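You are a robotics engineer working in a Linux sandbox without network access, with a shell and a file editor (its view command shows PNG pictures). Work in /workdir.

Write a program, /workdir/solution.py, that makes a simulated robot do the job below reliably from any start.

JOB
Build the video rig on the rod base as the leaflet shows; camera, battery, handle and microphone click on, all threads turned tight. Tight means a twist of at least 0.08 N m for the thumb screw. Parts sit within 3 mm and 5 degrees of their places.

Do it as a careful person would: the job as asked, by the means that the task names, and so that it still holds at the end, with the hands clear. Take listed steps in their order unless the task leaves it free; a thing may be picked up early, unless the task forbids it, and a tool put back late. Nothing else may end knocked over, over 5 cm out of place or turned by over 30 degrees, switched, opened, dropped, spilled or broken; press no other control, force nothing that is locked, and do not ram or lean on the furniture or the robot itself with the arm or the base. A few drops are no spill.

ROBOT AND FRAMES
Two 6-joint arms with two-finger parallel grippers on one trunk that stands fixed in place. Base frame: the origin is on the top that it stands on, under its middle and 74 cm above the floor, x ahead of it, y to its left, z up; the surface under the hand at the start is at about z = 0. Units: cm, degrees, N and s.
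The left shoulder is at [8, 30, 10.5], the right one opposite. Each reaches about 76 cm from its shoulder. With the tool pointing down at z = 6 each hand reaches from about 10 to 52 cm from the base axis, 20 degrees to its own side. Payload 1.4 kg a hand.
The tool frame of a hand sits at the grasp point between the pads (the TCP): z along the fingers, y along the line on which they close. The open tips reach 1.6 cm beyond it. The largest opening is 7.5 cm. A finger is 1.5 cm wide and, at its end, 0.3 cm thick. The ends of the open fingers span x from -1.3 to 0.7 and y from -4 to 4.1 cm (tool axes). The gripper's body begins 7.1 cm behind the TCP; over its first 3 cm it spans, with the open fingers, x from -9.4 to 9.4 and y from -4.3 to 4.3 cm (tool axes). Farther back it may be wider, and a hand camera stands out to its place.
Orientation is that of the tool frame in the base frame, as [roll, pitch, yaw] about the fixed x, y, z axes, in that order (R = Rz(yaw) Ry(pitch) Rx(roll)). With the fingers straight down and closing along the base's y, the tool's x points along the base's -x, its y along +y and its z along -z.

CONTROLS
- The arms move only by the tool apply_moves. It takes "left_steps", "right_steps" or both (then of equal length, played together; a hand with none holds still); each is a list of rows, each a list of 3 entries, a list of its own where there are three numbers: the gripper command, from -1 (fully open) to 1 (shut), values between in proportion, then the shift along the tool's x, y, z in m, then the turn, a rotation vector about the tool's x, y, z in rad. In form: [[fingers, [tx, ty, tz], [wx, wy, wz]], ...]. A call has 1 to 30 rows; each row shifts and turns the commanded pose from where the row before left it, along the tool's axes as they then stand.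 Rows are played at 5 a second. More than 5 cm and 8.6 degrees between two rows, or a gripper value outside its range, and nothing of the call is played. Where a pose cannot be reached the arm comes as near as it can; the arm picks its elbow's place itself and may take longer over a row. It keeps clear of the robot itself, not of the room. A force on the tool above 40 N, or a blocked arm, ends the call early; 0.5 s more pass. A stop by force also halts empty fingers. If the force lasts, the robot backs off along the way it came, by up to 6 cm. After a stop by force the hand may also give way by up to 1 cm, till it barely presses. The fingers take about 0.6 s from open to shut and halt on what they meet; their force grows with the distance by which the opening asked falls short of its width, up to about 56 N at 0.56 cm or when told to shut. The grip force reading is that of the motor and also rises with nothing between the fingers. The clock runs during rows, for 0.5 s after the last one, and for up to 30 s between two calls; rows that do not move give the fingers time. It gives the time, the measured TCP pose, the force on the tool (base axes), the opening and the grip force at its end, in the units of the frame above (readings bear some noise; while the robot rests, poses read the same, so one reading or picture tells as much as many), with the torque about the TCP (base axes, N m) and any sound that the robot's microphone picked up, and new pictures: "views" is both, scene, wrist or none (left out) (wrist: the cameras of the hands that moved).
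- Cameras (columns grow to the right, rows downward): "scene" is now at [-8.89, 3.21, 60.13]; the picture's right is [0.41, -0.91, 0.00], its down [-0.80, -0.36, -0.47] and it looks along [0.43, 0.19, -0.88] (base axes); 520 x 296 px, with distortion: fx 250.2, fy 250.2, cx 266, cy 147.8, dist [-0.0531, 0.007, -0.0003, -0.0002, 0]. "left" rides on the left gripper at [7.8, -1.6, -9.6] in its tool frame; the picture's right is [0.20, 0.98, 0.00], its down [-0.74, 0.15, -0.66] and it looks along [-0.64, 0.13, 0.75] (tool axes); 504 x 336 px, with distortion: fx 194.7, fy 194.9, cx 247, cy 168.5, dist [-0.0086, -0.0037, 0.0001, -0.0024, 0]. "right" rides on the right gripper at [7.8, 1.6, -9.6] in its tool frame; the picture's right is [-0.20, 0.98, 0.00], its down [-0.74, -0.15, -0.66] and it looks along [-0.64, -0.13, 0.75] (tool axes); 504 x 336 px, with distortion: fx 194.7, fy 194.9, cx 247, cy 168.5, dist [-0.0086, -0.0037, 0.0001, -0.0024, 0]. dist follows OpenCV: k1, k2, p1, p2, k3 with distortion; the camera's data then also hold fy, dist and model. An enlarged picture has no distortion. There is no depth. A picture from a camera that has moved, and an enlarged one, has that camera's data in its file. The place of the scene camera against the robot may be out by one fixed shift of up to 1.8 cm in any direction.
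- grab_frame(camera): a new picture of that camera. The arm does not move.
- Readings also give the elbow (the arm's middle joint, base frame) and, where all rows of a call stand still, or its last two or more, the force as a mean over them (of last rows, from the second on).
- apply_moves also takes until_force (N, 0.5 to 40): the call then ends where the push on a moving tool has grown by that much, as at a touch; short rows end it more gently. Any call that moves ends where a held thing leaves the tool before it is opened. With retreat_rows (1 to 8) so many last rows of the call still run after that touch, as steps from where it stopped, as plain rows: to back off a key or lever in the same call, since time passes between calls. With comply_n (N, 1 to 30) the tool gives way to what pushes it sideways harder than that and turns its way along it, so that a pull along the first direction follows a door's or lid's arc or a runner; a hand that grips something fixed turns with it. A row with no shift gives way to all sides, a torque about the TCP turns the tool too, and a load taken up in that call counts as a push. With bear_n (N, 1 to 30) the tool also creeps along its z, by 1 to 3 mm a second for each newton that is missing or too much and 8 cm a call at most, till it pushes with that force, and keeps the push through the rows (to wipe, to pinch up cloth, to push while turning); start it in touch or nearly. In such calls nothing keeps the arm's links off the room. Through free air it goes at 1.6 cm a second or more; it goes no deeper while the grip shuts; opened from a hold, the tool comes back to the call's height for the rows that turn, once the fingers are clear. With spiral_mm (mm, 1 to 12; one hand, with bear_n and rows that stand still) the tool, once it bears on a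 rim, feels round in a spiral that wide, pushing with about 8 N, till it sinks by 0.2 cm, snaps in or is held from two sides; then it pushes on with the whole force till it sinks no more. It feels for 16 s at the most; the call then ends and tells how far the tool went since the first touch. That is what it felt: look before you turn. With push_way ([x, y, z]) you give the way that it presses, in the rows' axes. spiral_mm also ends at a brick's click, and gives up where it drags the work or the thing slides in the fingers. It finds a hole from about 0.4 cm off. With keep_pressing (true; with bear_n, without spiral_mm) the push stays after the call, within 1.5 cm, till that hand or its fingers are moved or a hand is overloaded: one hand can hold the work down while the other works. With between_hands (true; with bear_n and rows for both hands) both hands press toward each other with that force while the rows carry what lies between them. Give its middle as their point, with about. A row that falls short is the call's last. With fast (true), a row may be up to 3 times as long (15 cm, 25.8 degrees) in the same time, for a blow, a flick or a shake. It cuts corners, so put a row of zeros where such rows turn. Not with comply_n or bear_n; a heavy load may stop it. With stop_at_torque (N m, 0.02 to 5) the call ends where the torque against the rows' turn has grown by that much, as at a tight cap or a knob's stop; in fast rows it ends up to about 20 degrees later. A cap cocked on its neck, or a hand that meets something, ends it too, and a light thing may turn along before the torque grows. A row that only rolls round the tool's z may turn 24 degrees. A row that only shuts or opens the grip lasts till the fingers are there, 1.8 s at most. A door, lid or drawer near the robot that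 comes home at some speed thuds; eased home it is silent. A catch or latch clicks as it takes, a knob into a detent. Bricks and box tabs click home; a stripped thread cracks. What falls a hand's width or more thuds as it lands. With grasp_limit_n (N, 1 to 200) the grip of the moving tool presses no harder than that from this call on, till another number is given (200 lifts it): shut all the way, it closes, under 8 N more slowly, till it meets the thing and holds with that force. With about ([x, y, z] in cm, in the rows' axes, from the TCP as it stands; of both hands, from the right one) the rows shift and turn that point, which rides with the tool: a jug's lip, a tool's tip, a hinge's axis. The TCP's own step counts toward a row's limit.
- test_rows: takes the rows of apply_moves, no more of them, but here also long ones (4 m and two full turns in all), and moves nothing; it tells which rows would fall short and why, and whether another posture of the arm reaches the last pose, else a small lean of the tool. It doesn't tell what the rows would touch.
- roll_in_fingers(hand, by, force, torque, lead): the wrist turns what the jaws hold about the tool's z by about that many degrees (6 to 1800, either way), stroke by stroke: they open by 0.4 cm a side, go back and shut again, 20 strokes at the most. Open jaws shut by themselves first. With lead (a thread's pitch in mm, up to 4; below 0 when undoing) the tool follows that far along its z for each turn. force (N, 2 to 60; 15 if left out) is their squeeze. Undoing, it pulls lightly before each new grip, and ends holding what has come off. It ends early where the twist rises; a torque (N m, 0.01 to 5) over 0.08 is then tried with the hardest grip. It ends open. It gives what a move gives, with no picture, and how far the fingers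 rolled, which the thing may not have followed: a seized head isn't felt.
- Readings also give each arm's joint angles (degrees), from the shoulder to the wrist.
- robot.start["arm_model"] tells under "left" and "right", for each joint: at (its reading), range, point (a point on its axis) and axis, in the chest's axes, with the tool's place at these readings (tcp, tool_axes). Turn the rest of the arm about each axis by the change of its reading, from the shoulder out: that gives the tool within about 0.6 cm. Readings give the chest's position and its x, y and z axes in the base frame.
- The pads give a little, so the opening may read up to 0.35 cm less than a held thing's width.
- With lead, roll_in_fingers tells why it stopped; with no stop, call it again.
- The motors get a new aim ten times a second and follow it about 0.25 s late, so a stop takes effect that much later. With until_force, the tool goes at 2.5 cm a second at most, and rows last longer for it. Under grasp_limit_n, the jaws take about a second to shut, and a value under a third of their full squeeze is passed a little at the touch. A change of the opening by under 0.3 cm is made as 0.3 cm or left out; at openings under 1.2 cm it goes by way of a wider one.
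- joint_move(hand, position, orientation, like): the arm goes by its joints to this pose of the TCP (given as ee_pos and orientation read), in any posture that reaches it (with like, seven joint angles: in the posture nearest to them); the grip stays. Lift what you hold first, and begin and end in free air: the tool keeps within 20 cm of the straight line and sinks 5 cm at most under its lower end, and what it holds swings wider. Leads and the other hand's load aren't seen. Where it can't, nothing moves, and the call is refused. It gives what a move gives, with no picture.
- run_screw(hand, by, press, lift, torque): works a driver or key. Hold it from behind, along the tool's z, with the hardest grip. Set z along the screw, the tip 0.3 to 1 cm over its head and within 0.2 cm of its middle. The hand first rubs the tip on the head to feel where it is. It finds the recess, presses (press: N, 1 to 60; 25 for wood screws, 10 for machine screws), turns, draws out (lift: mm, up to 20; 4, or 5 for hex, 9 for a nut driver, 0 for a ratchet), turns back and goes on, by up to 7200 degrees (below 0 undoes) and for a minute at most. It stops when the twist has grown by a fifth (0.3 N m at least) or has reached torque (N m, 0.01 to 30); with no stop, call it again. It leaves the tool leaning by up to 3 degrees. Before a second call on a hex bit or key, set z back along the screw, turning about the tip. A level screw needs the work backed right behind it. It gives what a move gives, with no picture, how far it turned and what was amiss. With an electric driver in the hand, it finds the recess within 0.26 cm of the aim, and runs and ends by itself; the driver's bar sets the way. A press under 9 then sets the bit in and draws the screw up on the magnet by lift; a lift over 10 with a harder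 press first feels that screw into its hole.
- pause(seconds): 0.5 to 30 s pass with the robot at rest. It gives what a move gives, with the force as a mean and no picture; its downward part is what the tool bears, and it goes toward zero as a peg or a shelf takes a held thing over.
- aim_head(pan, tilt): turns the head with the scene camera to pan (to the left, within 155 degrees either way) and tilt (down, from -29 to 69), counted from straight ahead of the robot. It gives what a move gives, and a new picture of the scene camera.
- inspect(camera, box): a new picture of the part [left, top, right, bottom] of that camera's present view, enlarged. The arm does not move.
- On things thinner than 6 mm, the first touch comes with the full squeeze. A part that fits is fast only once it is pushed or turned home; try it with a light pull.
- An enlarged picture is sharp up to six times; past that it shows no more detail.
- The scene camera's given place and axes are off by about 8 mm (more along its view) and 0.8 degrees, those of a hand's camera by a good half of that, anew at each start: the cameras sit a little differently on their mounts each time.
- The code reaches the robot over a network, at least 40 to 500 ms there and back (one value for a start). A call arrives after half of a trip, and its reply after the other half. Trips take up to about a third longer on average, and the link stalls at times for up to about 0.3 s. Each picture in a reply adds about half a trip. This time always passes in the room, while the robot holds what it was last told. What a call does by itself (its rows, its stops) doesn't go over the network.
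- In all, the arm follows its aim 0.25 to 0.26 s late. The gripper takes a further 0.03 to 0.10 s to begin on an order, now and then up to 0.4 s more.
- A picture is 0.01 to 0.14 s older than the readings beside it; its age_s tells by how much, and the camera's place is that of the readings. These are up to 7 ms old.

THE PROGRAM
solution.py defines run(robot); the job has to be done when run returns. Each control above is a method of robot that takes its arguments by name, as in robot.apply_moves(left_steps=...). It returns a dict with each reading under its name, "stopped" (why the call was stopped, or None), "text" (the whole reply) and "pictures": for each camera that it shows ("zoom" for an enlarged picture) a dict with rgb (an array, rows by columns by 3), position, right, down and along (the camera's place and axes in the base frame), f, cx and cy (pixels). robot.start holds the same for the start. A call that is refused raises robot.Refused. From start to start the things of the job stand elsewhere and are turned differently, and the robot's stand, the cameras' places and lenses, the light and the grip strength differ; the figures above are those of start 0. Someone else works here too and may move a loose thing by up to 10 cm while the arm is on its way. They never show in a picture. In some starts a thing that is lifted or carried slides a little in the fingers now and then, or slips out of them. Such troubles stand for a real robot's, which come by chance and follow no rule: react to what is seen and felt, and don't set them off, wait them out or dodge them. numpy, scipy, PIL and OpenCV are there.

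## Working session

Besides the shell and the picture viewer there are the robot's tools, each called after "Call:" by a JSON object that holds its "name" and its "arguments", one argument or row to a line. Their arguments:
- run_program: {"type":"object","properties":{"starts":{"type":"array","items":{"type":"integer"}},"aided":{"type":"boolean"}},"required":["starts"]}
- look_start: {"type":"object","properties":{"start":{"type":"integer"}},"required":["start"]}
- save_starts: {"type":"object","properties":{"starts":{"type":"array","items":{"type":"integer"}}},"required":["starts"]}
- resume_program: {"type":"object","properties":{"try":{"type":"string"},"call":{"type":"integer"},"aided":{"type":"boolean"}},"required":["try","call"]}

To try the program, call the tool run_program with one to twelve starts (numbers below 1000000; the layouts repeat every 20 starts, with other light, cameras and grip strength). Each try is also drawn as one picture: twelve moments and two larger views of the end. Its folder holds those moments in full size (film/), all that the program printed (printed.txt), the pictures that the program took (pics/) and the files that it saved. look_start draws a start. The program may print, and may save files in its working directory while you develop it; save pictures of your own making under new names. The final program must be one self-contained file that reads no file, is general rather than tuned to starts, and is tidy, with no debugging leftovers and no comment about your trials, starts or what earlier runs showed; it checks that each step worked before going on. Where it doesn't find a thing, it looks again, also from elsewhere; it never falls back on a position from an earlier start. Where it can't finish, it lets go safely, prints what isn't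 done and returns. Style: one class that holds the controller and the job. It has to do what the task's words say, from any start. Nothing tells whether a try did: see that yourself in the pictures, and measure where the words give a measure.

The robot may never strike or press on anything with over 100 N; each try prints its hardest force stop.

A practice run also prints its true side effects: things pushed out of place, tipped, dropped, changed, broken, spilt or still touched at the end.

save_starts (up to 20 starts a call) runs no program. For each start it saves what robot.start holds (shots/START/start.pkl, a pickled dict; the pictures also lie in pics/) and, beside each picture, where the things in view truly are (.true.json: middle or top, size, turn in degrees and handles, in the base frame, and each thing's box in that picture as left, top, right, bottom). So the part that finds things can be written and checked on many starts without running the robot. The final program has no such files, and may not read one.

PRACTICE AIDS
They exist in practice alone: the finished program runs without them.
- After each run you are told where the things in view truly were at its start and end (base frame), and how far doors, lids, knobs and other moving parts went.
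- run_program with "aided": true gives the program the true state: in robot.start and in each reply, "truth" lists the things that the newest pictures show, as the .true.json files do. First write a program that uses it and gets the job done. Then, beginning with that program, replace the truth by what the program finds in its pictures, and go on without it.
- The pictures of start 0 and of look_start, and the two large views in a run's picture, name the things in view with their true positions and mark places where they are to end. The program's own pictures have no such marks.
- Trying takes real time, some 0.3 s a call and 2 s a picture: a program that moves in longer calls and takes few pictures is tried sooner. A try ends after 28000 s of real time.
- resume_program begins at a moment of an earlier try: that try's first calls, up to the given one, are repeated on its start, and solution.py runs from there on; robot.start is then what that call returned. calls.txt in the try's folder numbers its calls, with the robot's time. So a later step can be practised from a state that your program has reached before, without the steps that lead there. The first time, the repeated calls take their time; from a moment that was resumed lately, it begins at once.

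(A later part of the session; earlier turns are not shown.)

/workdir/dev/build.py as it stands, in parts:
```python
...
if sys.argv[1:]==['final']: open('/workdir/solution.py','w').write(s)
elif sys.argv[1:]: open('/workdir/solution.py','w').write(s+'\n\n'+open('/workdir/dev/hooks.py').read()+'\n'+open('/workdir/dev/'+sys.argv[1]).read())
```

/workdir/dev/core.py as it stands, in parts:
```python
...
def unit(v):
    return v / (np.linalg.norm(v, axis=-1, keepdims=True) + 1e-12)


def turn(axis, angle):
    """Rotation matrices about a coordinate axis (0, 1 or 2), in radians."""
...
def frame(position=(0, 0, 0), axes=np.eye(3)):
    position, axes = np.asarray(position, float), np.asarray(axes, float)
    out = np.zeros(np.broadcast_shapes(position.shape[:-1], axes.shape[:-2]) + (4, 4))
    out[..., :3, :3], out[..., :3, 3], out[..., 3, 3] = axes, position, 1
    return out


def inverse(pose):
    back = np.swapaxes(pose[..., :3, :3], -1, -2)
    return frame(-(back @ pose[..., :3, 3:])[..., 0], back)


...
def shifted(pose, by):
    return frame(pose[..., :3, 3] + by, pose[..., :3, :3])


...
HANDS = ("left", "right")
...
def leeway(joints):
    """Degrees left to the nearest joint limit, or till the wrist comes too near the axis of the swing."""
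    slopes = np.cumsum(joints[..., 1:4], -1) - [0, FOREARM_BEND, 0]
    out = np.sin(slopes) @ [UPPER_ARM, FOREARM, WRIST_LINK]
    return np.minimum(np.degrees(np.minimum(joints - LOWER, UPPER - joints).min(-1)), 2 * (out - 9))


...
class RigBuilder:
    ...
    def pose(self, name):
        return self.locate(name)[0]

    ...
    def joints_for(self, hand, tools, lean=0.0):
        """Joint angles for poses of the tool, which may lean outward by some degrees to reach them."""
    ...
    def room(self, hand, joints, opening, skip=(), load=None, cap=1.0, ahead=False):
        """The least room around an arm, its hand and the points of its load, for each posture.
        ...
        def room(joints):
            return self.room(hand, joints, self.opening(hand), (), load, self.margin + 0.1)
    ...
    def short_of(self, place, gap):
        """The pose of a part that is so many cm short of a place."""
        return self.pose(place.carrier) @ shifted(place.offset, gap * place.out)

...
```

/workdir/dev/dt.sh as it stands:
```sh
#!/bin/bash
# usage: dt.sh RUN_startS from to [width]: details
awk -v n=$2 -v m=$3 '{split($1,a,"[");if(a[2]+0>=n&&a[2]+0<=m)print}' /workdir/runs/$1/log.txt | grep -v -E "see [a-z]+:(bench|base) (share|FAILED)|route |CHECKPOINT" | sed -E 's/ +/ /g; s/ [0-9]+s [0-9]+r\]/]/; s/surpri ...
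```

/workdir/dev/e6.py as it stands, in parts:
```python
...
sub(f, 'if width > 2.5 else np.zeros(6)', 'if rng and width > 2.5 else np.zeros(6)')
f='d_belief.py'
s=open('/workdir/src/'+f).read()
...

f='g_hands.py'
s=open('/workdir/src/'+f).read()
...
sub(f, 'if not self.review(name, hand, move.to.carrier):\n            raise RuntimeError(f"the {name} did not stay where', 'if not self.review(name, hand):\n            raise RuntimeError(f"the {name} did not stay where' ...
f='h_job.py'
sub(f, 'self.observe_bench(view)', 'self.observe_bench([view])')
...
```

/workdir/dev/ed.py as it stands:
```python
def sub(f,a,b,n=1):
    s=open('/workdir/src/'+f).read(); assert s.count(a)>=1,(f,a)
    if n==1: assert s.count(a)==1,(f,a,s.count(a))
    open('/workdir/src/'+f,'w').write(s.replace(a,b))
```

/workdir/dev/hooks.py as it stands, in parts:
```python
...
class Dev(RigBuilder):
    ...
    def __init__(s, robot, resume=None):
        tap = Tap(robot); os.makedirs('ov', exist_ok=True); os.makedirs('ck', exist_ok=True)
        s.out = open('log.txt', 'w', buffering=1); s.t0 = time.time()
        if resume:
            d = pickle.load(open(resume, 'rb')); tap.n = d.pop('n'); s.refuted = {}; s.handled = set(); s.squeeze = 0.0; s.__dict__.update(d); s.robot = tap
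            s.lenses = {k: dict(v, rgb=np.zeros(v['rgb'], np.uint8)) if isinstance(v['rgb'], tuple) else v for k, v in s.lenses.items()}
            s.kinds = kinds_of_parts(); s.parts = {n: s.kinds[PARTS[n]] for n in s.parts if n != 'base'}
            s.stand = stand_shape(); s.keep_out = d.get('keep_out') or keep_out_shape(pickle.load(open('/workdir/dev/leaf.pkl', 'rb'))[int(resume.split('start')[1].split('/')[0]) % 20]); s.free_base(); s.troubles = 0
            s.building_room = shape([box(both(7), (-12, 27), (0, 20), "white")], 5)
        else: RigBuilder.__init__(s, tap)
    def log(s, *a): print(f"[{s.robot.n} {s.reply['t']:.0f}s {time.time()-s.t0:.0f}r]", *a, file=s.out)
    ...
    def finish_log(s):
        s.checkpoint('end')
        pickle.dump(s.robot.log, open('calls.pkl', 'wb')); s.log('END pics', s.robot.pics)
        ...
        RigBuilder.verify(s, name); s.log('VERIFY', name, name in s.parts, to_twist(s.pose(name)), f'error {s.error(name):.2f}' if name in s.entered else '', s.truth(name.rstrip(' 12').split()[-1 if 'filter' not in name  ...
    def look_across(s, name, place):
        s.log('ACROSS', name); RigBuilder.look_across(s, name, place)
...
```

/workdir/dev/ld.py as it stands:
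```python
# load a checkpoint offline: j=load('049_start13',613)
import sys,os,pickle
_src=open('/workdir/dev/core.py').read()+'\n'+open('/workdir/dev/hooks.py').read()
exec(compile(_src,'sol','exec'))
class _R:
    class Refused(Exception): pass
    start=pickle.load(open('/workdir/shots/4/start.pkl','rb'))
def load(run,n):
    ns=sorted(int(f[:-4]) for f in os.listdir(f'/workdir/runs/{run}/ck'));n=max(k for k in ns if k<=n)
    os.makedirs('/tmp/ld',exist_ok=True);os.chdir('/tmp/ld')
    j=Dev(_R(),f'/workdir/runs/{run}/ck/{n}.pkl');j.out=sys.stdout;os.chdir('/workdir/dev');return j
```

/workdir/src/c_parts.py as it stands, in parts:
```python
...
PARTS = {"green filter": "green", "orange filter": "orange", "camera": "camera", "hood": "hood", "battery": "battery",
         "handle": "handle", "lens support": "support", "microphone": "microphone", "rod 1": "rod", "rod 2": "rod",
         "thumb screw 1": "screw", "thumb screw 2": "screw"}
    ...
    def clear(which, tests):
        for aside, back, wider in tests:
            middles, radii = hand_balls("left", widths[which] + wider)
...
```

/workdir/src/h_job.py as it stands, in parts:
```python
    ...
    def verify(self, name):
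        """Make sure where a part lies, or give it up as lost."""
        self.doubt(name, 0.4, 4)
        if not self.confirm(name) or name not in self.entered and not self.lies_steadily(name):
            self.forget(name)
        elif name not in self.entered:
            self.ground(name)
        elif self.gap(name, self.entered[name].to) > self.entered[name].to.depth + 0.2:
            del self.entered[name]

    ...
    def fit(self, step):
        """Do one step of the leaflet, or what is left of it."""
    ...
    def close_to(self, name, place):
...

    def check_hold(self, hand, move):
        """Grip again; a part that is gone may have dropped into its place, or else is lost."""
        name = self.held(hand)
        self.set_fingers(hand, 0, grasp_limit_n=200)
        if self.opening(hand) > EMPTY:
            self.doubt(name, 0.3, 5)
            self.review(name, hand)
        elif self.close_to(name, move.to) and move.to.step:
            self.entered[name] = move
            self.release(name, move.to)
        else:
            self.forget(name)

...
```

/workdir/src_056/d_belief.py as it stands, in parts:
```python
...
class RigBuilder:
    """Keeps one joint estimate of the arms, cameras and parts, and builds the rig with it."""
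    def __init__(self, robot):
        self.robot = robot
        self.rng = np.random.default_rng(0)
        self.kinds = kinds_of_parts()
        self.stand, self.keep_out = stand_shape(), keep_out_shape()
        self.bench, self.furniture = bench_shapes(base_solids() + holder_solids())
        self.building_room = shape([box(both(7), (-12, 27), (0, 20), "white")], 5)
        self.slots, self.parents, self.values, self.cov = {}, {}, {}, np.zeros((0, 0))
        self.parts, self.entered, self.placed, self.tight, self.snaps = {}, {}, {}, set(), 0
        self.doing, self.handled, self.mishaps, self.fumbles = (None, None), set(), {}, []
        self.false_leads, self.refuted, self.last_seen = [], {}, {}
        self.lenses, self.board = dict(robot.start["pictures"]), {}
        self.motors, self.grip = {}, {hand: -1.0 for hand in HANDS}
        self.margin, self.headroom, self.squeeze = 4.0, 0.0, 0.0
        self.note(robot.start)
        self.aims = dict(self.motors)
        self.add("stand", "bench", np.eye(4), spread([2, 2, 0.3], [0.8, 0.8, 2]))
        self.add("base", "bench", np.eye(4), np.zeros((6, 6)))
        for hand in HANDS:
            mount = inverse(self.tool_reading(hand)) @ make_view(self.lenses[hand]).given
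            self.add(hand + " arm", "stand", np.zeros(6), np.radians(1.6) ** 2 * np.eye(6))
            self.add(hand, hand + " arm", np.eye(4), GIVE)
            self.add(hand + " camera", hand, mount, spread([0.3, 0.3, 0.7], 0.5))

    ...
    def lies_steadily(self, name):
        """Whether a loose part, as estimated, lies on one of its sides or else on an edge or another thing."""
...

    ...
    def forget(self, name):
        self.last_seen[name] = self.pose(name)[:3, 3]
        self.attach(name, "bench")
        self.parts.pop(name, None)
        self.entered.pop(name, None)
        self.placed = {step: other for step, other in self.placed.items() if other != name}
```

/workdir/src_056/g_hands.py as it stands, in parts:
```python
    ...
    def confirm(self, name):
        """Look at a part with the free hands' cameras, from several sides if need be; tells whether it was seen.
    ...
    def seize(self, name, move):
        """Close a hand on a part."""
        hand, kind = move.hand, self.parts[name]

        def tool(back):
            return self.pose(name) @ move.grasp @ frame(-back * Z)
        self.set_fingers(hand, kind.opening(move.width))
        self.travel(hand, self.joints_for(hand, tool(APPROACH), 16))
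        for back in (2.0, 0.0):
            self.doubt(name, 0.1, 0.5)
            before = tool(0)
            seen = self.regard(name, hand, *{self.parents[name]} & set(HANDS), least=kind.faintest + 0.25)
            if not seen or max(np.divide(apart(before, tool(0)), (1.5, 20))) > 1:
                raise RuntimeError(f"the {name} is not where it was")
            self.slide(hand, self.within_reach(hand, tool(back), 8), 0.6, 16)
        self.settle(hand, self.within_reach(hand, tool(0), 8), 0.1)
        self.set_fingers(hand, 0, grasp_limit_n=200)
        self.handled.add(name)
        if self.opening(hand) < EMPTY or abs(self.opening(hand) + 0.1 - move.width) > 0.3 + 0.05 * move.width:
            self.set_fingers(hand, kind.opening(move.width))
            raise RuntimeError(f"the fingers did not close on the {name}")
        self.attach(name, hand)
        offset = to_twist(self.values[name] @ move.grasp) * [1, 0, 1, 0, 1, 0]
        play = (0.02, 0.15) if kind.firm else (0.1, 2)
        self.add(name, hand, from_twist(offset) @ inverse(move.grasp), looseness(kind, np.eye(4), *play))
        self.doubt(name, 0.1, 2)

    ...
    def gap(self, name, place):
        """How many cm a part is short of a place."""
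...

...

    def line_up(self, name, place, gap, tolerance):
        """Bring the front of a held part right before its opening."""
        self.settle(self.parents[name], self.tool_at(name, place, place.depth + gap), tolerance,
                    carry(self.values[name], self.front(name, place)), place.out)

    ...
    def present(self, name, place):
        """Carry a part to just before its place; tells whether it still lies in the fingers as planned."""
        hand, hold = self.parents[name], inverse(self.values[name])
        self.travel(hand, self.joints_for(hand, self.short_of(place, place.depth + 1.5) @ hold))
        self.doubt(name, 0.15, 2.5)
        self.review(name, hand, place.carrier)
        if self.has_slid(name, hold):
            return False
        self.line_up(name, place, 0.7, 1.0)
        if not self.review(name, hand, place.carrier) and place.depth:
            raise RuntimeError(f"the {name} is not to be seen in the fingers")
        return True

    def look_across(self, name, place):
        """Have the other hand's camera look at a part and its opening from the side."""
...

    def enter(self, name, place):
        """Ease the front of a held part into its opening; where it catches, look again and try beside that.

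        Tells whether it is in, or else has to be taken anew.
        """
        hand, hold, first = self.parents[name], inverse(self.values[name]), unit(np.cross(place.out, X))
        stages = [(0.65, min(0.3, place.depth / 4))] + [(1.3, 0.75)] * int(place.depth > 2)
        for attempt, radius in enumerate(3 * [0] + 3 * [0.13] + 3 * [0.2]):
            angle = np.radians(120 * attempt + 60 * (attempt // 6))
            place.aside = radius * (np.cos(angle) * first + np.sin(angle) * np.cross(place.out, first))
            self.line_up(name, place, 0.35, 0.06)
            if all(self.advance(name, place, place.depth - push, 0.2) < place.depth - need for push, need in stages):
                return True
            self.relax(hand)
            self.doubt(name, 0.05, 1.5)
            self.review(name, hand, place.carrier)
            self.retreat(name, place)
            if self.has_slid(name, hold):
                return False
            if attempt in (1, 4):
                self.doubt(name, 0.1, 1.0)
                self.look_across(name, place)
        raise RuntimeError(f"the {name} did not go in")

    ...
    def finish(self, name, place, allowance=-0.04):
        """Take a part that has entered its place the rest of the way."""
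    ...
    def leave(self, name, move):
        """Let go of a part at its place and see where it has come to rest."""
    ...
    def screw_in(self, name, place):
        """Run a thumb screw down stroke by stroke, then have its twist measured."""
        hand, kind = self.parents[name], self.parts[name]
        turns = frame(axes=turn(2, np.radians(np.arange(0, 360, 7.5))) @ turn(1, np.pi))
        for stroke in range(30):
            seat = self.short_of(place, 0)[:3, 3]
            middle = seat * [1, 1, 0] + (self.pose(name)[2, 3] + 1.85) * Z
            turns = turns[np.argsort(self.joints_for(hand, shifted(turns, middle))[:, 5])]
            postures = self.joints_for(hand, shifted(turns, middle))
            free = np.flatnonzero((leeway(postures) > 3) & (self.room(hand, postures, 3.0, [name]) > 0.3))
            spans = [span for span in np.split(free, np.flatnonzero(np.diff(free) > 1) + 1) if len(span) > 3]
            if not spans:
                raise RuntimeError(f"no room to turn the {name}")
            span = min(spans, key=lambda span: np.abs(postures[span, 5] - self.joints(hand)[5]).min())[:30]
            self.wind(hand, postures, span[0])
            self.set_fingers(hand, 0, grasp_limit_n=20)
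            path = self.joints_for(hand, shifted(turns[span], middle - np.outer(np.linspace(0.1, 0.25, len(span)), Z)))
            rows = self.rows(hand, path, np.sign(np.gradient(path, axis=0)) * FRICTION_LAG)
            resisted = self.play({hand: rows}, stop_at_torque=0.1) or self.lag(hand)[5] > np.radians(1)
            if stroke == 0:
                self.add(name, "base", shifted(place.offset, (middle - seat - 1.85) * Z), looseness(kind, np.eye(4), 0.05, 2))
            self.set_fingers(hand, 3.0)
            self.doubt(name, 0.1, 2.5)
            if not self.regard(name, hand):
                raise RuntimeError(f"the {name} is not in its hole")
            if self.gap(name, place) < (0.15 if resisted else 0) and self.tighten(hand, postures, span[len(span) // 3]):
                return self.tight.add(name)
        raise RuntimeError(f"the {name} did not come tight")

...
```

View /tmp/h.png

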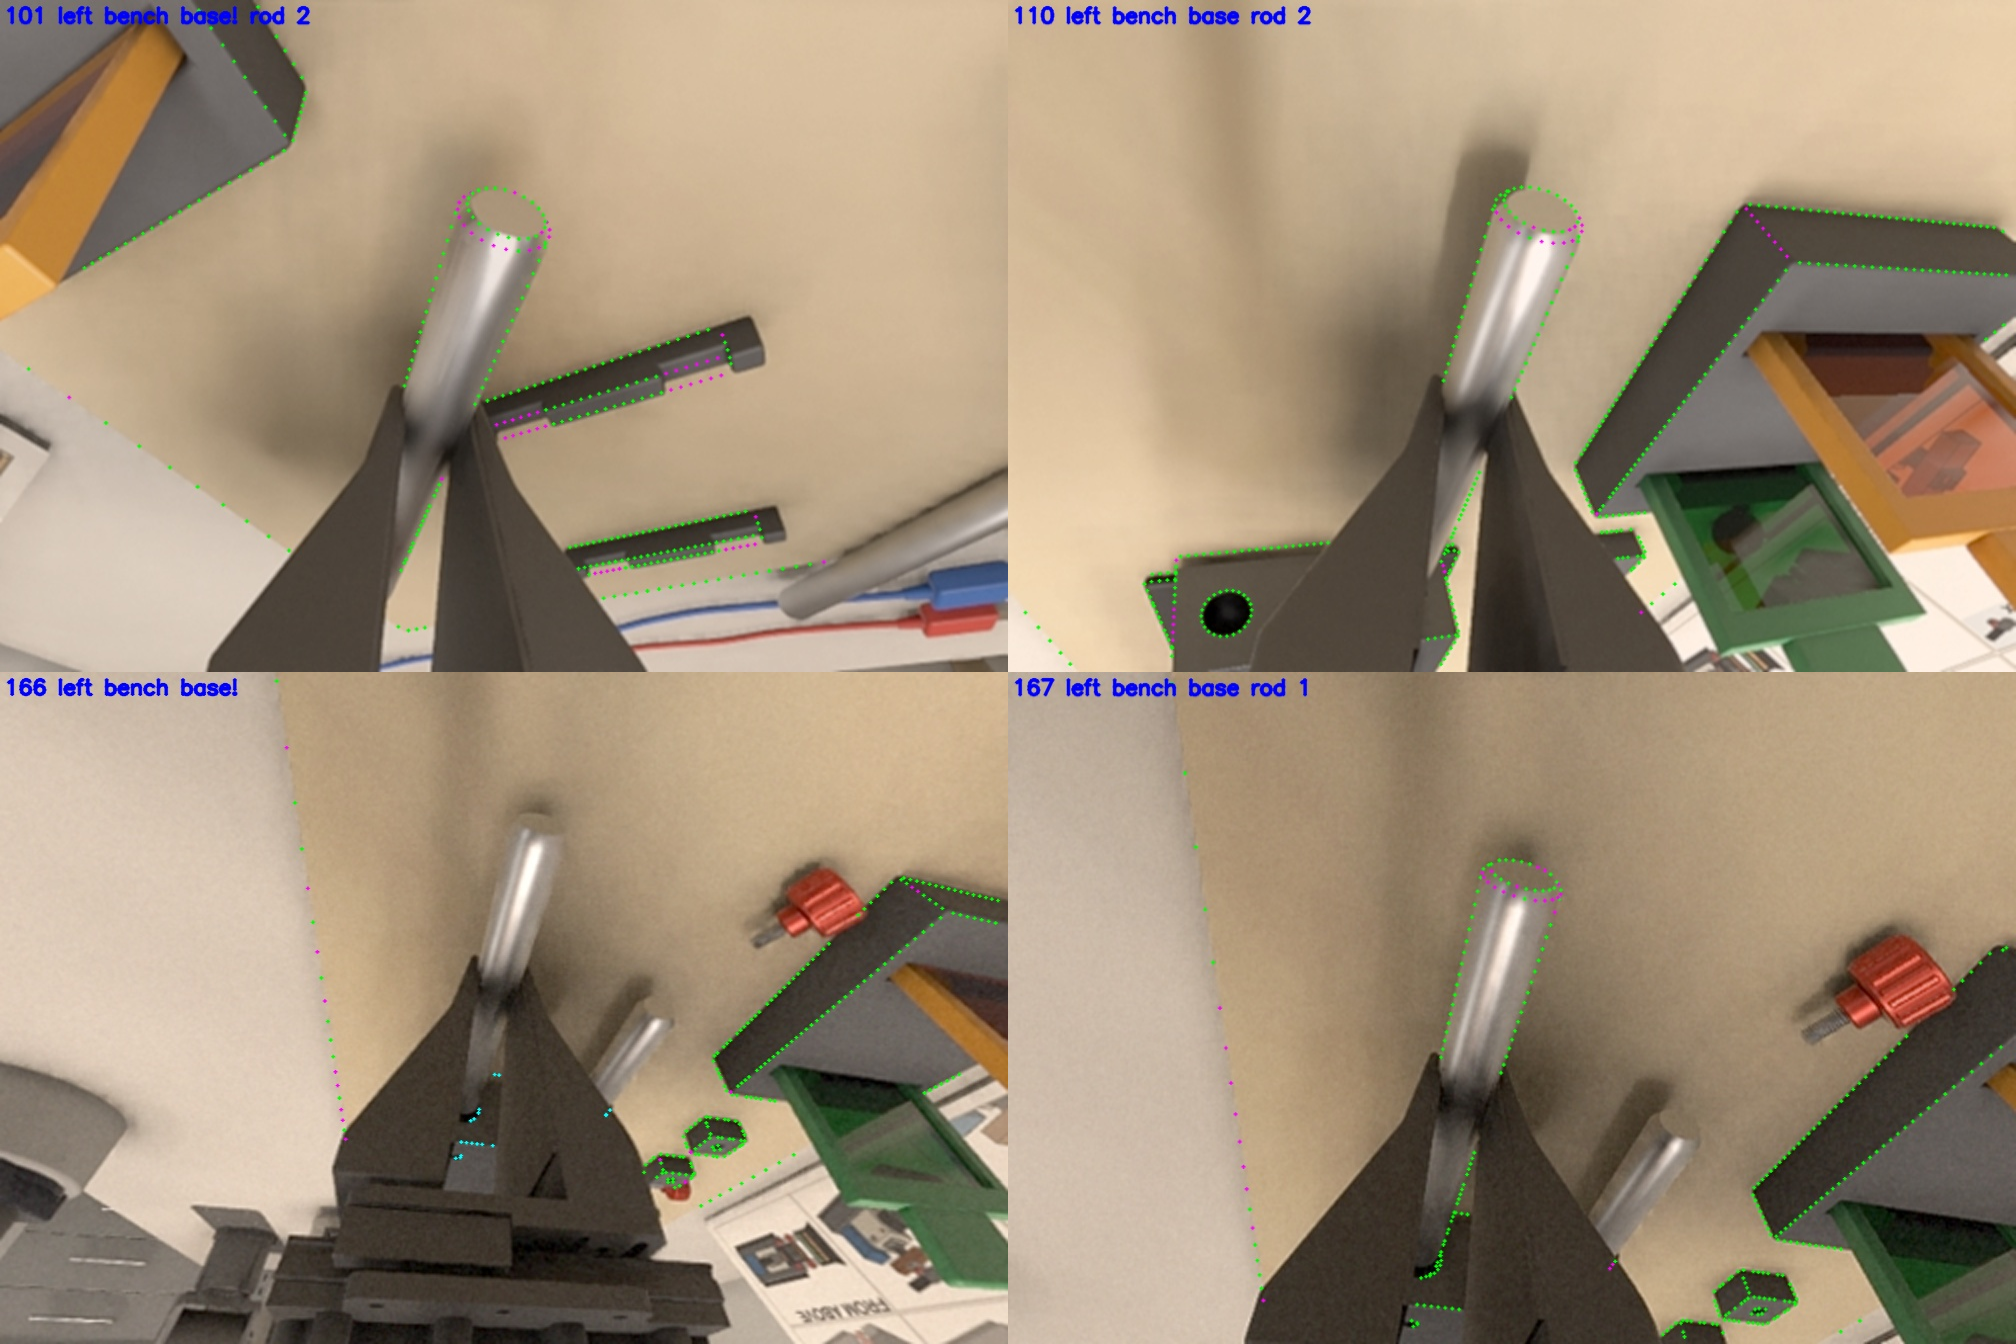

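```bash
cd /workdir/dev; sed -n 240,275p ../src/c_parts.py; ./dt.sh 056_start23 108 185 150 | grep -v "resync\|settle" | head -70
```

```text
              for grasp in round_pinches((0, y, 2.47), width, cost, (0.9, 1.2))]
    return kind_of_part(solids, 1, [X, -X], [-Z, Z, unit(X - 0.6 * Z), unit(-X - 0.6 * Z)], grasps)


# The leaflet's steps in order: the part's kind, what carries it, its place on that, and the way it comes in from.
STEPS = {
    "far rod": ("rod", "base", (3, 10.5, 3), 5.5 * Y),
    "near rod": ("rod", "base", (-3, 10.5, 3), 5.5 * Y),
    "far thumb screw": ("screw", "base", (3, 7.4, 5.2), 0.9 * Z),
    "near thumb screw": ("screw", "base", (-3, 7.4, 5.2), 0.9 * Z),
    "lens support": ("support", "base", (0, 11.4, 1.7), 7.0 * Y),
    "camera": ("camera", "base", (0, 0.8, 4.8), 0.6 * Z),
    "hood": ("hood", "base", (0, 13.63, 1.56), 3.85 * Y),
    "green filter": ("green", "hood", (0, 0.88, 3.02), 7.0 * Z),
    "orange filter": ("orange", "hood", (0, 2.68, 3.02), 7.0 * Z),
    "battery": ("battery", "base", (0, -6.1, 4.8), 0.6 * Z),
    "handle": ("handle", "camera", (0, 0, 7.18), 0.6 * Z),
    "microphone": ("microphone", "handle", (0, 0, 5.4), 0.6 * Z),
}

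# The hood must sit closer than the rest, as its play on the rods adds to the filters' error.
WIDEST_GAPS = {"hood": 0.19, "green": 0.4, "orange": 0.4}

# Where the fingertips press a part that clicks on.
PRESS_POINTS = {"camera": (0, 0.8, 7.18), "battery": (0, 0, 7), "handle": (0, 0, 5.4), "microphone": (0, -0.45, 3.45)}


def kinds_of_parts():
    return {"rod": rod_kind(), "screw": screw_kind(), "support": support_kind(), "camera": camera_kind(),
            "hood": hood_kind(), "green": filter_kind("green"), "orange": filter_kind("orange"),
            "battery": battery_kind(), "handle": handle_kind(), "microphone": microphone_kind()}


APPROACH, REGRASP, HANDOVER = 4.0, 4.0, 0.5


[109] see left:rod 1 share 0.80 n 94 sur 14.1 moved 0.03cm 0.1deg colour 0.69
[109] see scene:rod 1 share 0.91 n 121 sur 1.1 moved 0.03cm 0.1deg colour 0.68
[113] play left 14 {} lag [0. 0. 0. 0. 0. 0.] F [0.3, 0.7, 0.0] w 0.0 ['stopped in row 5 (left hand): the held thing left the tool; the commanded pose
[113] TROUBLE a move was stopped: stopped in row 5 (left hand): the held thing left the tool; the commanded pose is now the measured one ['fit', 'fit'
[113] RECOVER False
[114] play left 1 {'grasp_limit_n': 200} lag [0. -0. -0.01 0.01 0. 0.] F [-0.6, -0.1, 1.0] w 0.0 []
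[116] play left 1 {} lag [-0.08 -0.02 0.05 -0.05 -0.04 -0.04] F [-0.4, 0.3, 1.0] w 1.0 []
[120] see left:rod 1 FAILED n 130
[120] see scene:rod 1 FAILED n 60
[124] see left:rod 1 share 0.94 n 108 sur 15.2 moved 0.48cm 0.6deg colour 0.64
[124] see scene:rod 1 FAILED n 132
[125] see left:rod 1 share 0.94 n 105 sur 3.2 moved 0.06cm 0.2deg colour 0.62
[125] VERIFY rod 1 True [3.29 15.83 2.93 -0.01 0. 0.01] error 17.95 [([33.0, 8.3, 1.5], 91.0, 0), ([47.3, 27.5, 1.5], 5.0, 0), ([30.0, -8.0, 2.8], -90
[126] play left 1 {} lag [0.2 -0.21 0.05 -0.01 0.05 -0.15] F [0.3, 0.3, 0.1] w 2.51 []
[129] see left:rod 1 FAILED n 145
[129] TROUBLE the rod 1 is not where it was ['fit', 'fit', 'adjust', 'seize']
[129] RECOVER True
[131] play left 1 {} lag [-0.1 0. -0.04 -0.02 -0.02 -0.23] F [0.6, -0.8, 0.8] w 3.51 []
[135] see left:rod 1 share 0.77 n 147 sur 12.0 moved 0.21cm 0.3deg colour 0.64
[135] see scene:rod 1 FAILED n 56
[136] see left:rod 1 FAILED n 141
[140] see left:rod 1 share 0.96 n 142 sur 13.5 moved 0.17cm 1.0deg colour 0.67
[140] see scene:rod 1 FAILED n 132
[141] see left:rod 1 share 0.96 n 142 sur 5.4 moved 0.07cm 0.1deg colour 0.67
[141] VERIFY rod 1 True [3.27 15.94 2.79 0.01 0. 0.01] error 18.24 [([33.0, 8.3, 1.5], 91.0, 0), ([47.3, 27.5, 1.5], 5.0, 0), ([30.0, -8.0, 2.8], -90.
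[142] play left 1 {} lag [0.22 -0.22 0.05 -0.02 0.05 -0.05] F [0.9, -1.6, 0.3] w 2.51 []
[145] see left:rod 1 FAILED n 146
[145] TROUBLE the rod 1 is not where it was ['fit', 'fit', 'adjust', 'seize']
[145] RECOVER False
[147] play left 1 {} lag [-0.1 0.02 -0.1 0.06 -0.1 -0.13] F [0.2, -0.5, 0.9] w 3.51 []
[151] see left:rod 1 FAILED n 143
[151] see scene:rod 1 FAILED n 54
[155] see left:rod 1 share 0.94 n 142 sur 1.8 moved 0.09cm 0.3deg colour 0.65
[155] see scene:rod 1 FAILED n 139
[156] see left:rod 1 share 0.96 n 140 sur 1.8 moved 0.05cm 0.1deg colour 0.65
[156] VERIFY rod 1 True [3.33 16. 2.77 0.01 0. 0.02] error 18.48 [([33.0, 8.3, 1.5], 91.0, 0), ([47.3, 27.5, 1.5], 5.0, 0), ([30.0, -8.0, 2.8], -90.0,
[157] play left 1 {} lag [0.18 -0.25 0.24 -0.21 0.05 -0.15] F [0.3, -0.6, 0.5] w 2.51 []
[160] see left:rod 1 share 0.71 n 142 sur 6.9 moved 0.09cm 0.7deg colour 0.58
[162] see left:rod 1 share 0.70 n 144 sur 8.7 moved 0.16cm 0.2deg colour 0.61
[166] play left 1 {'grasp_limit_n': 200} lag [-0.14 0.26 1.03 -0.27 0.05 -0.12] F [0.7, -1.6, 1.2] w 0.0 []
[167] play left 1 {} lag [-0.15 0.33 1. -0.26 -0. -0.13] F [0.4, -1.1, 1.6] w 2.51 []
[167] TROUBLE the fingers did not close on the rod 1 ['fit', 'fit', 'adjust', 'seize']
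[167] RECOVER True
[169] play left 1 {} lag [0.04 -0.01 0.12 -0.23 -0.11 0.] F [-0.6, 0.7, -0.4] w 3.51 []
[173] see left:rod 1 FAILED n 150
[173] see scene:rod 1 share 1.00 n 51 sur 7.0 moved 0.27cm 0.8deg colour 0.61
[174] see left:rod 1 FAILED n 152
[178] see left:rod 1 FAILED n 142
[178] see scene:rod 1 share 1.01 n 130 sur 8.2 moved 0.03cm 0.3deg colour 0.62
[179] see left:rod 1 FAILED n 142
[185] see right:rod 1 FAILED n 136
[185] see scene:rod 1 share 1.00 n 138 sur 9.8 moved 0.06cm 0.3deg colour 0.63
```

```bash
cd /workdir/dev; cat > t62.py <<'EOF'
from ld import *
j=load('056_start37',300)
name=[n for n in j.entered if n.startswith('thumb') or n.startswith('screw')][-1];print(name,j.entered[name].hand,j.entered[name].to.step)
place=j.entered[name].to
for hand in HANDS:
    turns = frame(axes=turn(2, np.radians(np.arange(0, 360, 7.5))) @ turn(1, np.pi))
    middle=j.short_of(place,0)[:3,3]*[1,1,0]+(j.pose(name)[2,3]+1.85)*Z
    turns = turns[np.argsort(j.joints_for(hand, shifted(turns, middle))[:, 5])]
    for lean in (0,6):
        P=j.joints_for(hand, shifted(turns, middle),lean)
        print(hand,lean,leeway(P).round().astype(int)); print(np.degrees(P[:,3]).round().astype(int)); print((j.room(hand,P,3.0,[name],ahead=True)*10).round().astype(int))
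EOF
python3 t62.py; ./dt.sh 056_start37 280 320 170 | grep -v "resync\|settle" | head -30;  grep -n "TROUBLE\|PUT\|PICK\|DONE" ../runs/056_start37/log.txt | head -20 | cut -c1-170
```

```text
thumb screw 1 right far thumb screw
left 0 [-65 -57 -48 -40 -32 -23 -15  -7   1   8  15  15  14  14  13  12  12  11  11  10  10  10   9   9   9   9  10  10  10  10  11  11  12  13  13  14  14  15  13   6  -2 -10
 -18 -27 -35 -43 -52 -60]
[66 66 66 66 66 66 66 67 67 67 68 68 69 69 70 71 71 72 72 73 73 73 74 74 74 74 73 73 73 73 72 72 71 70 70 69 69 68 68 67 67 67 66 66 66 66 66 66]
[10 10 10 10 10 10 10 10 10 10 10 10 10 10 10 10 10 10 10 10 10 10 10 10 10 10 10 10 10 10 10 10 10 10 10 10 10 10 10 10 10 10 10 10 10 10 10 10]
left 6 [-65 -57 -48 -40 -32 -23 -15  -7   1   8  15  15  14  14  13  12  12  11  11  10  10  10   9   9   9   9  10  10  10  10  11  11  12  13  13  14  14  15  13   6  -2 -10
 -18 -27 -35 -43 -52 -60]
[66 66 66 66 66 66 66 67 67 67 68 68 69 69 70 71 71 72 72 73 73 73 74 74 74 74 73 73 73 73 72 72 71 70 70 69 69 68 68 67 67 67 66 66 66 66 66 66]
[10 10 10 10 10 10 10 10 10 10 10 10 10 10 10 10 10 10 10 10 10 10 10 10 10 10 10 10 10 10 10 10 10 10 10 10 10 10 10 10 10 10 10 10 10 10 10 10]
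right 0 [-67 -58 -50 -42 -33 -25 -17  -9  -1   6   9   8   7   6   5   4   3   1   0   0  -1  -2  -3  -3  -3  -3  -3  -2  -1   0   1   2   3   4   5   6   7   8   9   6  -2 -10
 -18 -26 -34 -42 -51 -59]
[70 70 70 71 71 71 72 72 73 74 74 75 76 77 78 79 80 82 83 83 84 85 86 86 86 86 86 85 84 83 82 81 80 79 78 77 76 75 74 74 73 72 72 71 71 70 70 70]
[10 10 10 10 10 10 10 10 10 10 10 10 10 10 10 10 10 10 10 10 10 10 10 10 10 10 10 10 10 10 10 10 10 10 10 10 10 10 10 10 10 10 10 10 10 10 10 10]
right 6 [-67 -58 -50 -42 -33 -25 -17  -9  -1   6   9   8   7   6   5   4   3   1   1   1   1   1   1   1   1   1   1   1   1   1   1   2   3   4   5   6   7   8   9   6  -2 -10
 -18 -26 -34 -42 -51 -59]
[70 70 70 71 71 71 72 72 73 74 74 75 76 77 78 79 80 82 82 82 82 82 82 82 82 82 82 82 82 82 82 81 80 79 78 77 76 75 74 74 73 72 72 71 71 70 70 70]
[10 10 10 10 10 10 10 10 10 10 10 10 10 10 10 10 10 10 10 10 10 10 10 10 10 10 10 10 10 10 10 10 10 10 10 10 10 10 10 10 10 10 10 10 10 10 10 10]
[281] see right:scr 1 share 0.99 n 47 sur 0.1 moved 0.01cm 0.1deg colour 0.89
[281] see scene:scr 1 FAILED n 0
[285] see right:scr 1 share 1.00 n 47 sur 0.1 moved 0.01cm 0.0deg colour 0.88
[285] see scene:scr 1 FAILED n 0
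[288] advance to 0.25 got 0.55 lag [-0.04 0.17 0.38 -0.32 -0.14 -0.07] F [0.4, -0.1, 1.5] side [0. 0.05 -0.] [0.12 -0.23 0.01]
[290] play right 1 {'grasp_limit_n': 20} lag [0.21 -0.23 0.2 -0.17 0.1 0.13] F [1.8, 0.9, 1.1] w 1.78 []
[291] play right 7 {'stop_at_torque': 0.1} lag [-0.41 0.57 -0.28 0.1 -0.01 0.66] F [2.6, 2.8, 0.4] w 1.78 []
[292] play right 1 {} lag [-0.3 0.56 -0.29 0.15 0.02 0.32] F [-0.6, -1.6, 0.4] w 2.98 []
[293] STILL MOVING 0.20
[293] see right:scr 1 share 1.00 n 67 sur 0.9 moved 0.08cm 0.9deg colour 0.85
[295] play right 1 {'grasp_limit_n': 20} lag [-0.28 0.16 -0.09 -0.05 -0.1 -0.1] F [-2.6, -3.3, -0.3] w 1.8 []
[296] play right 7 {'stop_at_torque': 0.1} lag [-0.36 0.87 -0.87 0.56 -0.36 0.66] F [0.8, 0.5, 0.3] w 1.8 []
[297] play right 1 {} lag [-0.25 0.88 -0.9 0.57 -0.16 0.37] F [-0.8, -1.6, -0.2] w 3.0 []
[298] see right:scr 1 share 1.01 n 67 sur 0.1 moved 0.02cm 0.1deg colour 0.88
[300] play right 1 {'grasp_limit_n': 20} lag [-0.19 -0.25 0.5 -0.39 -0.03 0.14] F [-1.1, -1.1, 0.9] w 1.8 []
[301] play right 7 {'stop_at_torque': 0.1} lag [-0.34 0.59 -0.15 0.05 0.26 0.78] F [-3.0, -2.7, -0.1] w 1.8 []
[302] play right 1 {} lag [-0.36 0.56 -0.04 0.01 0.15 0.52] F [-1.8, -1.6, -0.6] w 3.0 []
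[303] see right:scr 1 share 0.99 n 68 sur 0.2 moved 0.01cm 0.2deg colour 0.88
[305] play right 1 {'grasp_limit_n': 20} lag [-0.29 -0.17 0.06 -0.06 -0.18 0.09] F [-3.4, -3.9, 0.5] w 1.8 []
[306] play right 7 {'stop_at_torque': 0.1} lag [-0.24 0.69 -0.59 0.25 -0.06 0.85] F [-2.4, -4.1, 0.3] w 1.8 []
[307] play right 1 {} lag [-0.23 0.38 0. -0.24 -0.11 0.76] F [-1.1, -1.2, -1.0] w 3.0 []
[308] see right:scr 1 share 0.99 n 68 sur 0.2 moved 0.01cm 0.2deg colour 0.87
[310] play right 1 {'grasp_limit_n': 20} lag [-0.18 -0.44 0.51 -0.47 -0.02 -0.01] F [-1.5, -1.0, -0.6] w 1.8 []
[311] play right 7 {'stop_at_torque': 0.1} lag [-0.27 0.06 0.42 -0.42 0.21 0.57] F [-1.6, -3.1, 0.9] w 1.8 []
[312] play right 1 {} lag [-0.26 0.05 0.67 -0.61 0.26 0.58] F [-2.6, -1.0, -0.4] w 3.0 []
[313] see right:scr 1 share 1.01 n 68 sur 0.1 moved 0.01cm 0.2deg colour 0.87
[315] play right 1 {'grasp_limit_n': 20} lag [0. 0.47 -0.86 0.73 0.51 0.47] F [0.2, 1.8, 0.7] w 1.8 []
[316] play right 7 {'stop_at_torque': 0.1} lag [-0.08 1.29 -1.45 0.83 0.17 0.94] F [-2.9, -4.8, 0.3] w 1.8 []
[317] play right 1 {} lag [-0.08 0.7 -0.84 0.51 0.18 0.55] F [0.7, 1.7, 0.7] w 3.0 []
[318] see right:scr 1 share 1.00 n 67 sur 0.2 moved 0.01cm 0.2deg colour 0.87
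69:[56 187s 347r] PICK lens support left w 1.8 grasp [-0.18  0.    2.38] [ 0.26  0.   -0.97]
87:[71 224s 379r] PUT lens support left None [16.   43.5   0.8  -0.   -0.   -2.62]
122:[88 247s 436r] PICK rod 2 left w 1.5 grasp [ 0.  -1.5  1.2] [ 0. -0. -1.]
140:[101 284s 473r] PUT rod 2 left None [-17.    12.     0.75  -0.    -0.    -2.62]
173:[118 309s 516r] PICK rod 1 left w 1.5 grasp [ 0.   -1.63  0.99] [ 0.    0.13 -0.99]
191:[133 345s 550r] PUT rod 1 left far rod [ 2.97 10.52  2.99  0.    0.   -0.01]
265:[184 457s 683r] DONE far rod rod 1 error 0.42 [([13.0, 9.0, 0.7], -60.0, 54), ([33.0, 7.5, 3.0], 90.0, 1), ([30.0, -3.0, 2.8], -90.0, 0)]
273:[189 479s 702r] PICK rod 2 left w 1.5 grasp [0.   3.46 1.11] [ 0.   -0.38 -0.92]
291:[206 523s 734r] PUT rod 2 left near rod [-3.03 10.48  3.02 -0.    0.    0.  ]
330:[231 569s 789r] DONE near rod rod 2 error 0.12 [([27.0, 7.5, 3.0], 90.0, 72), ([33.0, 7.5, 3.0], 90.0, 1), ([30.0, -3.0, 2.8], -90.0, 0)]
339:[235 582s 798r] PICK thumb screw 1 left w 0.46 grasp [-1.2   0.32 -1.28] [ 0.96 -0.26  0.13]
364:[255 638s 842r] PICK thumb screw 1 right w 1.9 grasp [0.   0.   1.85] [ 0.  0. -1.]
389:[274 674s 883r] PUT thumb screw 1 right far thumb screw [ 2.99  7.37  5.19 -0.    0.   -0.  ]
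594:[438 928s 1178r] TROUBLE  the thumb screw 1 did not come tight ['fit', 'fit', 'fetch', 'bring', 'put', 'put', 'finish', 'screw_in']
732:[552 1189s 1434r] DONE far thumb screw thumb screw 1 error 0.41 [([47.9, -14.3, 2.0], 22.0, 103), ([33.0, 4.4, 5.2], -20.0, 0)]
742:[556 1203s 1444r] PICK thumb screw 2 right w 0.46 grasp [-1.15  0.   -1.6 ] [0.92 0.   0.38]
767:[574 1242s 1478r] PICK thumb screw 2 left w 1.9 grasp [0.   0.   1.85] [ 0.  0. -1.]
792:[591 1274s 1513r] PUT thumb screw 2 left near thumb screw [-3.02  7.33  5.26  0.01  0.    0.  ]
885:[672 1499s 1759r] DONE near thumb screw thumb screw 2 error 0.08 [([27.0, 4.4, 5.2], -87.0, 0), ([33.0, 4.4, 5.2], -20.0, 0)]
894:[676 1513s 1768r] PICK lens support left w 1.8 grasp [ 0.18 -0.    2.38] [-0.26  0.   -0.97]
```

```bash
cd /workdir/dev; python3 - <<'EOF'
from ed import sub
# search along the fingers for rods
sub('g_hands.py','''    def enter(self, name, place):
''','''    def probes(self, name, place):
        """The offsets at which to try an opening: along the fingers for a rod, which may tip between them, else all round."""
        if PARTS[name] == "rod":
            across = np.cross(place.out, np.cross(place.out, self.pose(self.parents[name])[:3, 2]))
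            return np.outer((0, 0, 0, 0.2, 0.4, 0.3, 0.6, -0.2, -0.4), unit(across))
        first, angles = unit(np.cross(place.out, X)), np.radians((0, 120, 240, 60, 180, 300))
        ring = np.outer(np.cos(angles), first) + np.outer(np.sin(angles), np.cross(place.out, first))
        return np.vstack([np.zeros((3, 3)), 0.13 * ring[:3], 0.2 * ring[3:]])

    def enter(self, name, place):
''')
sub('g_hands.py','''        hand, hold, first = self.parents[name], inverse(self.values[name]), unit(np.cross(place.out, X))
''','''        hand, hold = self.parents[name], inverse(self.values[name])
''')
sub('g_hands.py','''        for attempt, radius in enumerate(3 * [0] + 3 * [0.13] + 3 * [0.2]):
            angle = np.radians(120 * attempt + 60 * (attempt // 6))
            place.aside = radius * (np.cos(angle) * first + np.sin(angle) * np.cross(place.out, first))
''','''        for attempt, aside in enumerate(self.probes(name, place)):
            place.aside = aside
''')
# screw strokes
sub('g_hands.py','''        for stroke in range(30):''','''        for stroke in range(40):''')
sub('g_hands.py','''            postures = self.joints_for(hand, shifted(turns, middle))
            free = np.flatnonzero((leeway(postures) > 3) &''','''            postures = self.joints_for(hand, shifted(turns, middle), 4)
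            free = np.flatnonzero((leeway(postures) > 0.5) &''')
sub('g_hands.py','''middle - np.outer(np.linspace(0.1, 0.25, len(span)), Z)))''','''middle - np.outer(np.linspace(0.1, 0.25, len(span)), Z)), 4)''')
# misses
sub('g_hands.py','''                raise RuntimeError(f"the {name} is not where it was")''','''                self.misses.append(name)
                raise RuntimeError(f"the {name} is not where it was")''')
sub('g_hands.py','''            raise RuntimeError(f"the fingers did not close on the {name}")
''','''            self.misses.append(name)
            raise RuntimeError(f"the fingers did not close on the {name}")
        self.misses.clear()
''')
sub('d_belief.py','''        self.doing, self.handled, self.mishaps, self.fumbles = (None, None), set(), {}, []
''','''        self.doing, self.handled, self.mishaps, self.fumbles, self.misses = (None, None), set(), {}, [], []
''')
sub('d_belief.py','''        self.entered.pop(name, None)
        self.placed =''','''        self.entered.pop(name, None)
        self.misses.clear()
        self.placed =''')
sub('h_job.py','''        if not self.confirm(name) or name not in self.entered and not self.lies_steadily(name):''','''        if self.misses.count(name) > 2 or not self.confirm(name) or name not in self.entered and not self.lies_steadily(name):''')
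sub('h_job.py','''        elif self.close_to(name, move.to) and move.to.step:
''','''        elif self.close_to(name, move.to) and move.to.step and (move.to.out[2] or self.gap(name, move.to) < move.to.depth - 0.5):
''')
sub('h_job.py','''a part that is gone may have dropped into its place, or else is lost."""''','''a part that is gone may have dropped into its place or stuck in it, or else is lost."""''')
EOF
sed -i 's/s.refuted = {}; s.handled = set();/s.refuted = {}; s.misses = []; s.handled = set();/' hooks.py
python3 - <<'EOF'
import re
s=open('/workdir/dev/hooks.py').read()
if 'def line_up' not in s:
    s=s.replace("    def look_across(s, name, place):","    def line_up(s, name, place, gap, *a):\n        s.log('  aside', place.aside); RigBuilder.line_up(s, name, place, gap, *a)\n    def look_across(s, name, place):")
open('/workdir/dev/hooks.py','w').write(s)
EOF
cat > x6.py <<'EOF'
def run(robot):
    import traceback
    j=Dev(robot,'/workdir/runs/056_start58/ck/111.pkl');j.patience=0
    try:
        with contextlib.redirect_stdout(j.out):
            name,move=j.doing
            if j.enter(name,move.to):
                j.entered[name]=move;j.finish(name,move.to);j.leave(name,move);j.fit('far rod')
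    except BaseException: j.log('CRASH', traceback.format_exc()[-900:])
    finally: j.finish_log()
EOF
python3 build.py x6.py; ls ../runs/056_start58/ck | sort -n | awk '$1>100 && $1<120' | tr '\n' ' '; ls ../runs/056_start53/ck | sort -n | awk '$1>145 && $1<165' | tr '\n' ' '; sed -n 108,114p ../runs/056_start58/calls.txt | cut -c1-100
```

```text
102.pkl 103.pkl 107.pkl 111.pkl 112.pkl 113.pkl 114.pkl 115.pkl 116.pkl 117.pkl 1000.pkl 1001.pkl 1002.pkl 1003.pkl 1006.pkl 1009.pkl 1010.pkl 1011.pkl 1014.pkl 1017.pkl 1018.pkl 1019.pkl 1020.pkl 1021.pkl 1022.pkl 1025.pkl 1026.pkl 1027.pkl 1031.pkl 1035.pkl 1036.pkl 1037.pkl 1038.pkl 1039.pkl 1040.pkl 1044.pkl 1045.pkl 1046.pkl 1047.pkl 1048.pkl 1049.pkl 1050.pkl 1051.pkl 1052.pkl 1053.pkl 1055.pkl 1056.pkl 1057.pkl 1058.pkl 1060.pkl 1061.pkl 1062.pkl 1063.pkl 1064.pkl 1066.pkl 1067.pkl 1068.pkl 1069.pkl 1070.pkl 1072.pkl 1073.pkl 1074.pkl 1075.pkl 1076.pkl 1078.pkl 1079.pkl 1080.pkl 1081.pkl 1082.pkl 1084.pkl 1085.pkl 1086.pkl 1087.pkl 1089.pkl 1090.pkl 1091.pkl 1092.pkl 1093.pkl 1095.pkl 1096.pkl 1097.pkl 1098.pkl 1099.pkl 1101.pkl 1102.pkl 1103.pkl 1104.pkl 1105.pkl 1107.pkl 1108.pkl 1109.pkl 1110.pkl 1111.pkl 1113.pkl 1114.pkl 1115.pkl 1116.pkl 1117.pkl 1119.pkl 1120.pkl 1121.pkl 1122.pkl 1123.pkl 1124.pkl 1126.pkl 1127.pkl 1131.pkl 1132.pkl 1135.pkl 1136.pkl 1137.pkl 1139.pkl 1141.pkl 1142.pkl 1143.pkl 1144.pkl 1145.pkl 1146.pkl 1147.pkl 1150.pkl 1151.pkl 1155.pkl 1156.pkl 1160.pkl 1161.pkl 1162.pkl 1163.pkl 1164.pkl 1165.pkl 1166.pkl 1167.pkl 1168.pkl 1169.pkl 1170.pkl 1171.pkl 1174.pkl 1177.pkl 1180.pkl 1181.pkl 1182.pkl 1183.pkl 1187.pkl 1188.pkl 1191.pkl 1192.pkl 1194.pkl 1196.pkl 1197.pkl 1198.pkl 1199.pkl 145.pkl 149.pkl 153.pkl 154.pkl 155.pkl 156.pkl 160.pkl 161.pkl 162.pkl 163.pkl 164.pkl 108 318.9 s apply_moves
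109 318.9 s grab_frame
110 319.2 s inspect
111 319.3 s inspect
112 323.0 s apply_moves
113 325.6 s apply_moves
114 328.2 s apply_moves
```

Call:
{"name": "resume_program", "arguments": {
  "try": "056_start58",
  "call": 111,
  "aided": true
}}

```text
start 58: the program ran to its end; ended at 535 s after 98 calls; force stops 0; side effects: rig rod1 is still touched; picture: runs/057_start58/film.png
truly, at the start (base frame, cm): rig rod middle [27.2, 28.0, 1.5], turned -135.0 degrees; rig rod middle [40.3, 11.9, 1.5], turned 50.0 degrees; lens support middle [29.4, 1.0, 2.8], turned 140.0 degrees; matte box hood middle [21.0, 13.5, 6.1], turned -166.0 degrees; orange filter slide middle [43.0, 2.8, 5.8], turned -90.0 degrees; green filter slide middle [43.0, -2.8, 5.8], turned -90.0 degrees; thumb screw middle [40.1, -10.7, 1.8], turned -62.0 degrees; thumb screw middle [49.8, -10.2, 1.8], turned -109.0 degrees; box camera middle [22.5, -45.3, 3.6], turned -58.0 degrees; block battery middle [38.7, -49.0, 2.8], turned 176.0 degrees; top handle middle [45.1, -41.3, 2.1], turned -169.0 degrees; rig microphone middle [49.3, -31.7, 2.0], turned 2.0 degrees; blue lead middle [42.0, 36.0, 0.3]; red lead middle [42.0, 40.0, 0.3]; rod base middle [30.0, -18.0, 2.8], turned -90.0 degrees; blue plug middle [25.0, 36.0, 0.6], turned -90.0 degrees
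truly, at the end (base frame, cm): rig rod middle [27.2, 28.0, 1.5], turned -135.0 degrees; rig rod middle [33.1, -1.4, 2.4], turned -89.0 degrees; lens support middle [32.6, -38.9, 2.8], turned 60.0 degrees; matte box hood middle [21.0, 13.5, 6.1], turned -166.0 degrees; orange filter slide middle [43.0, 2.8, 5.8], turned -90.0 degrees; green filter slide middle [43.0, -2.8, 5.8], turned -90.0 degrees; thumb screw middle [40.1, -10.7, 1.8], turned -62.0 degrees; box camera middle [22.5, -45.3, 3.6], turned -57.0 degrees; block battery middle [38.7, -49.0, 2.8], turned 178.0 degrees; top handle middle [45.1, -41.3, 2.1], turned -169.0 degrees; rig microphone middle [49.3, -31.7, 2.0], turned 2.0 degrees; video rig work board middle [35.5, -11.5, 1.5], turned -90.0 degrees; rod base middle [30.0, -18.0, 2.8], turned -90.0 degrees; video rig leaflet middle [64.6, -10.2, 13.3], turned -89.0 degrees
```

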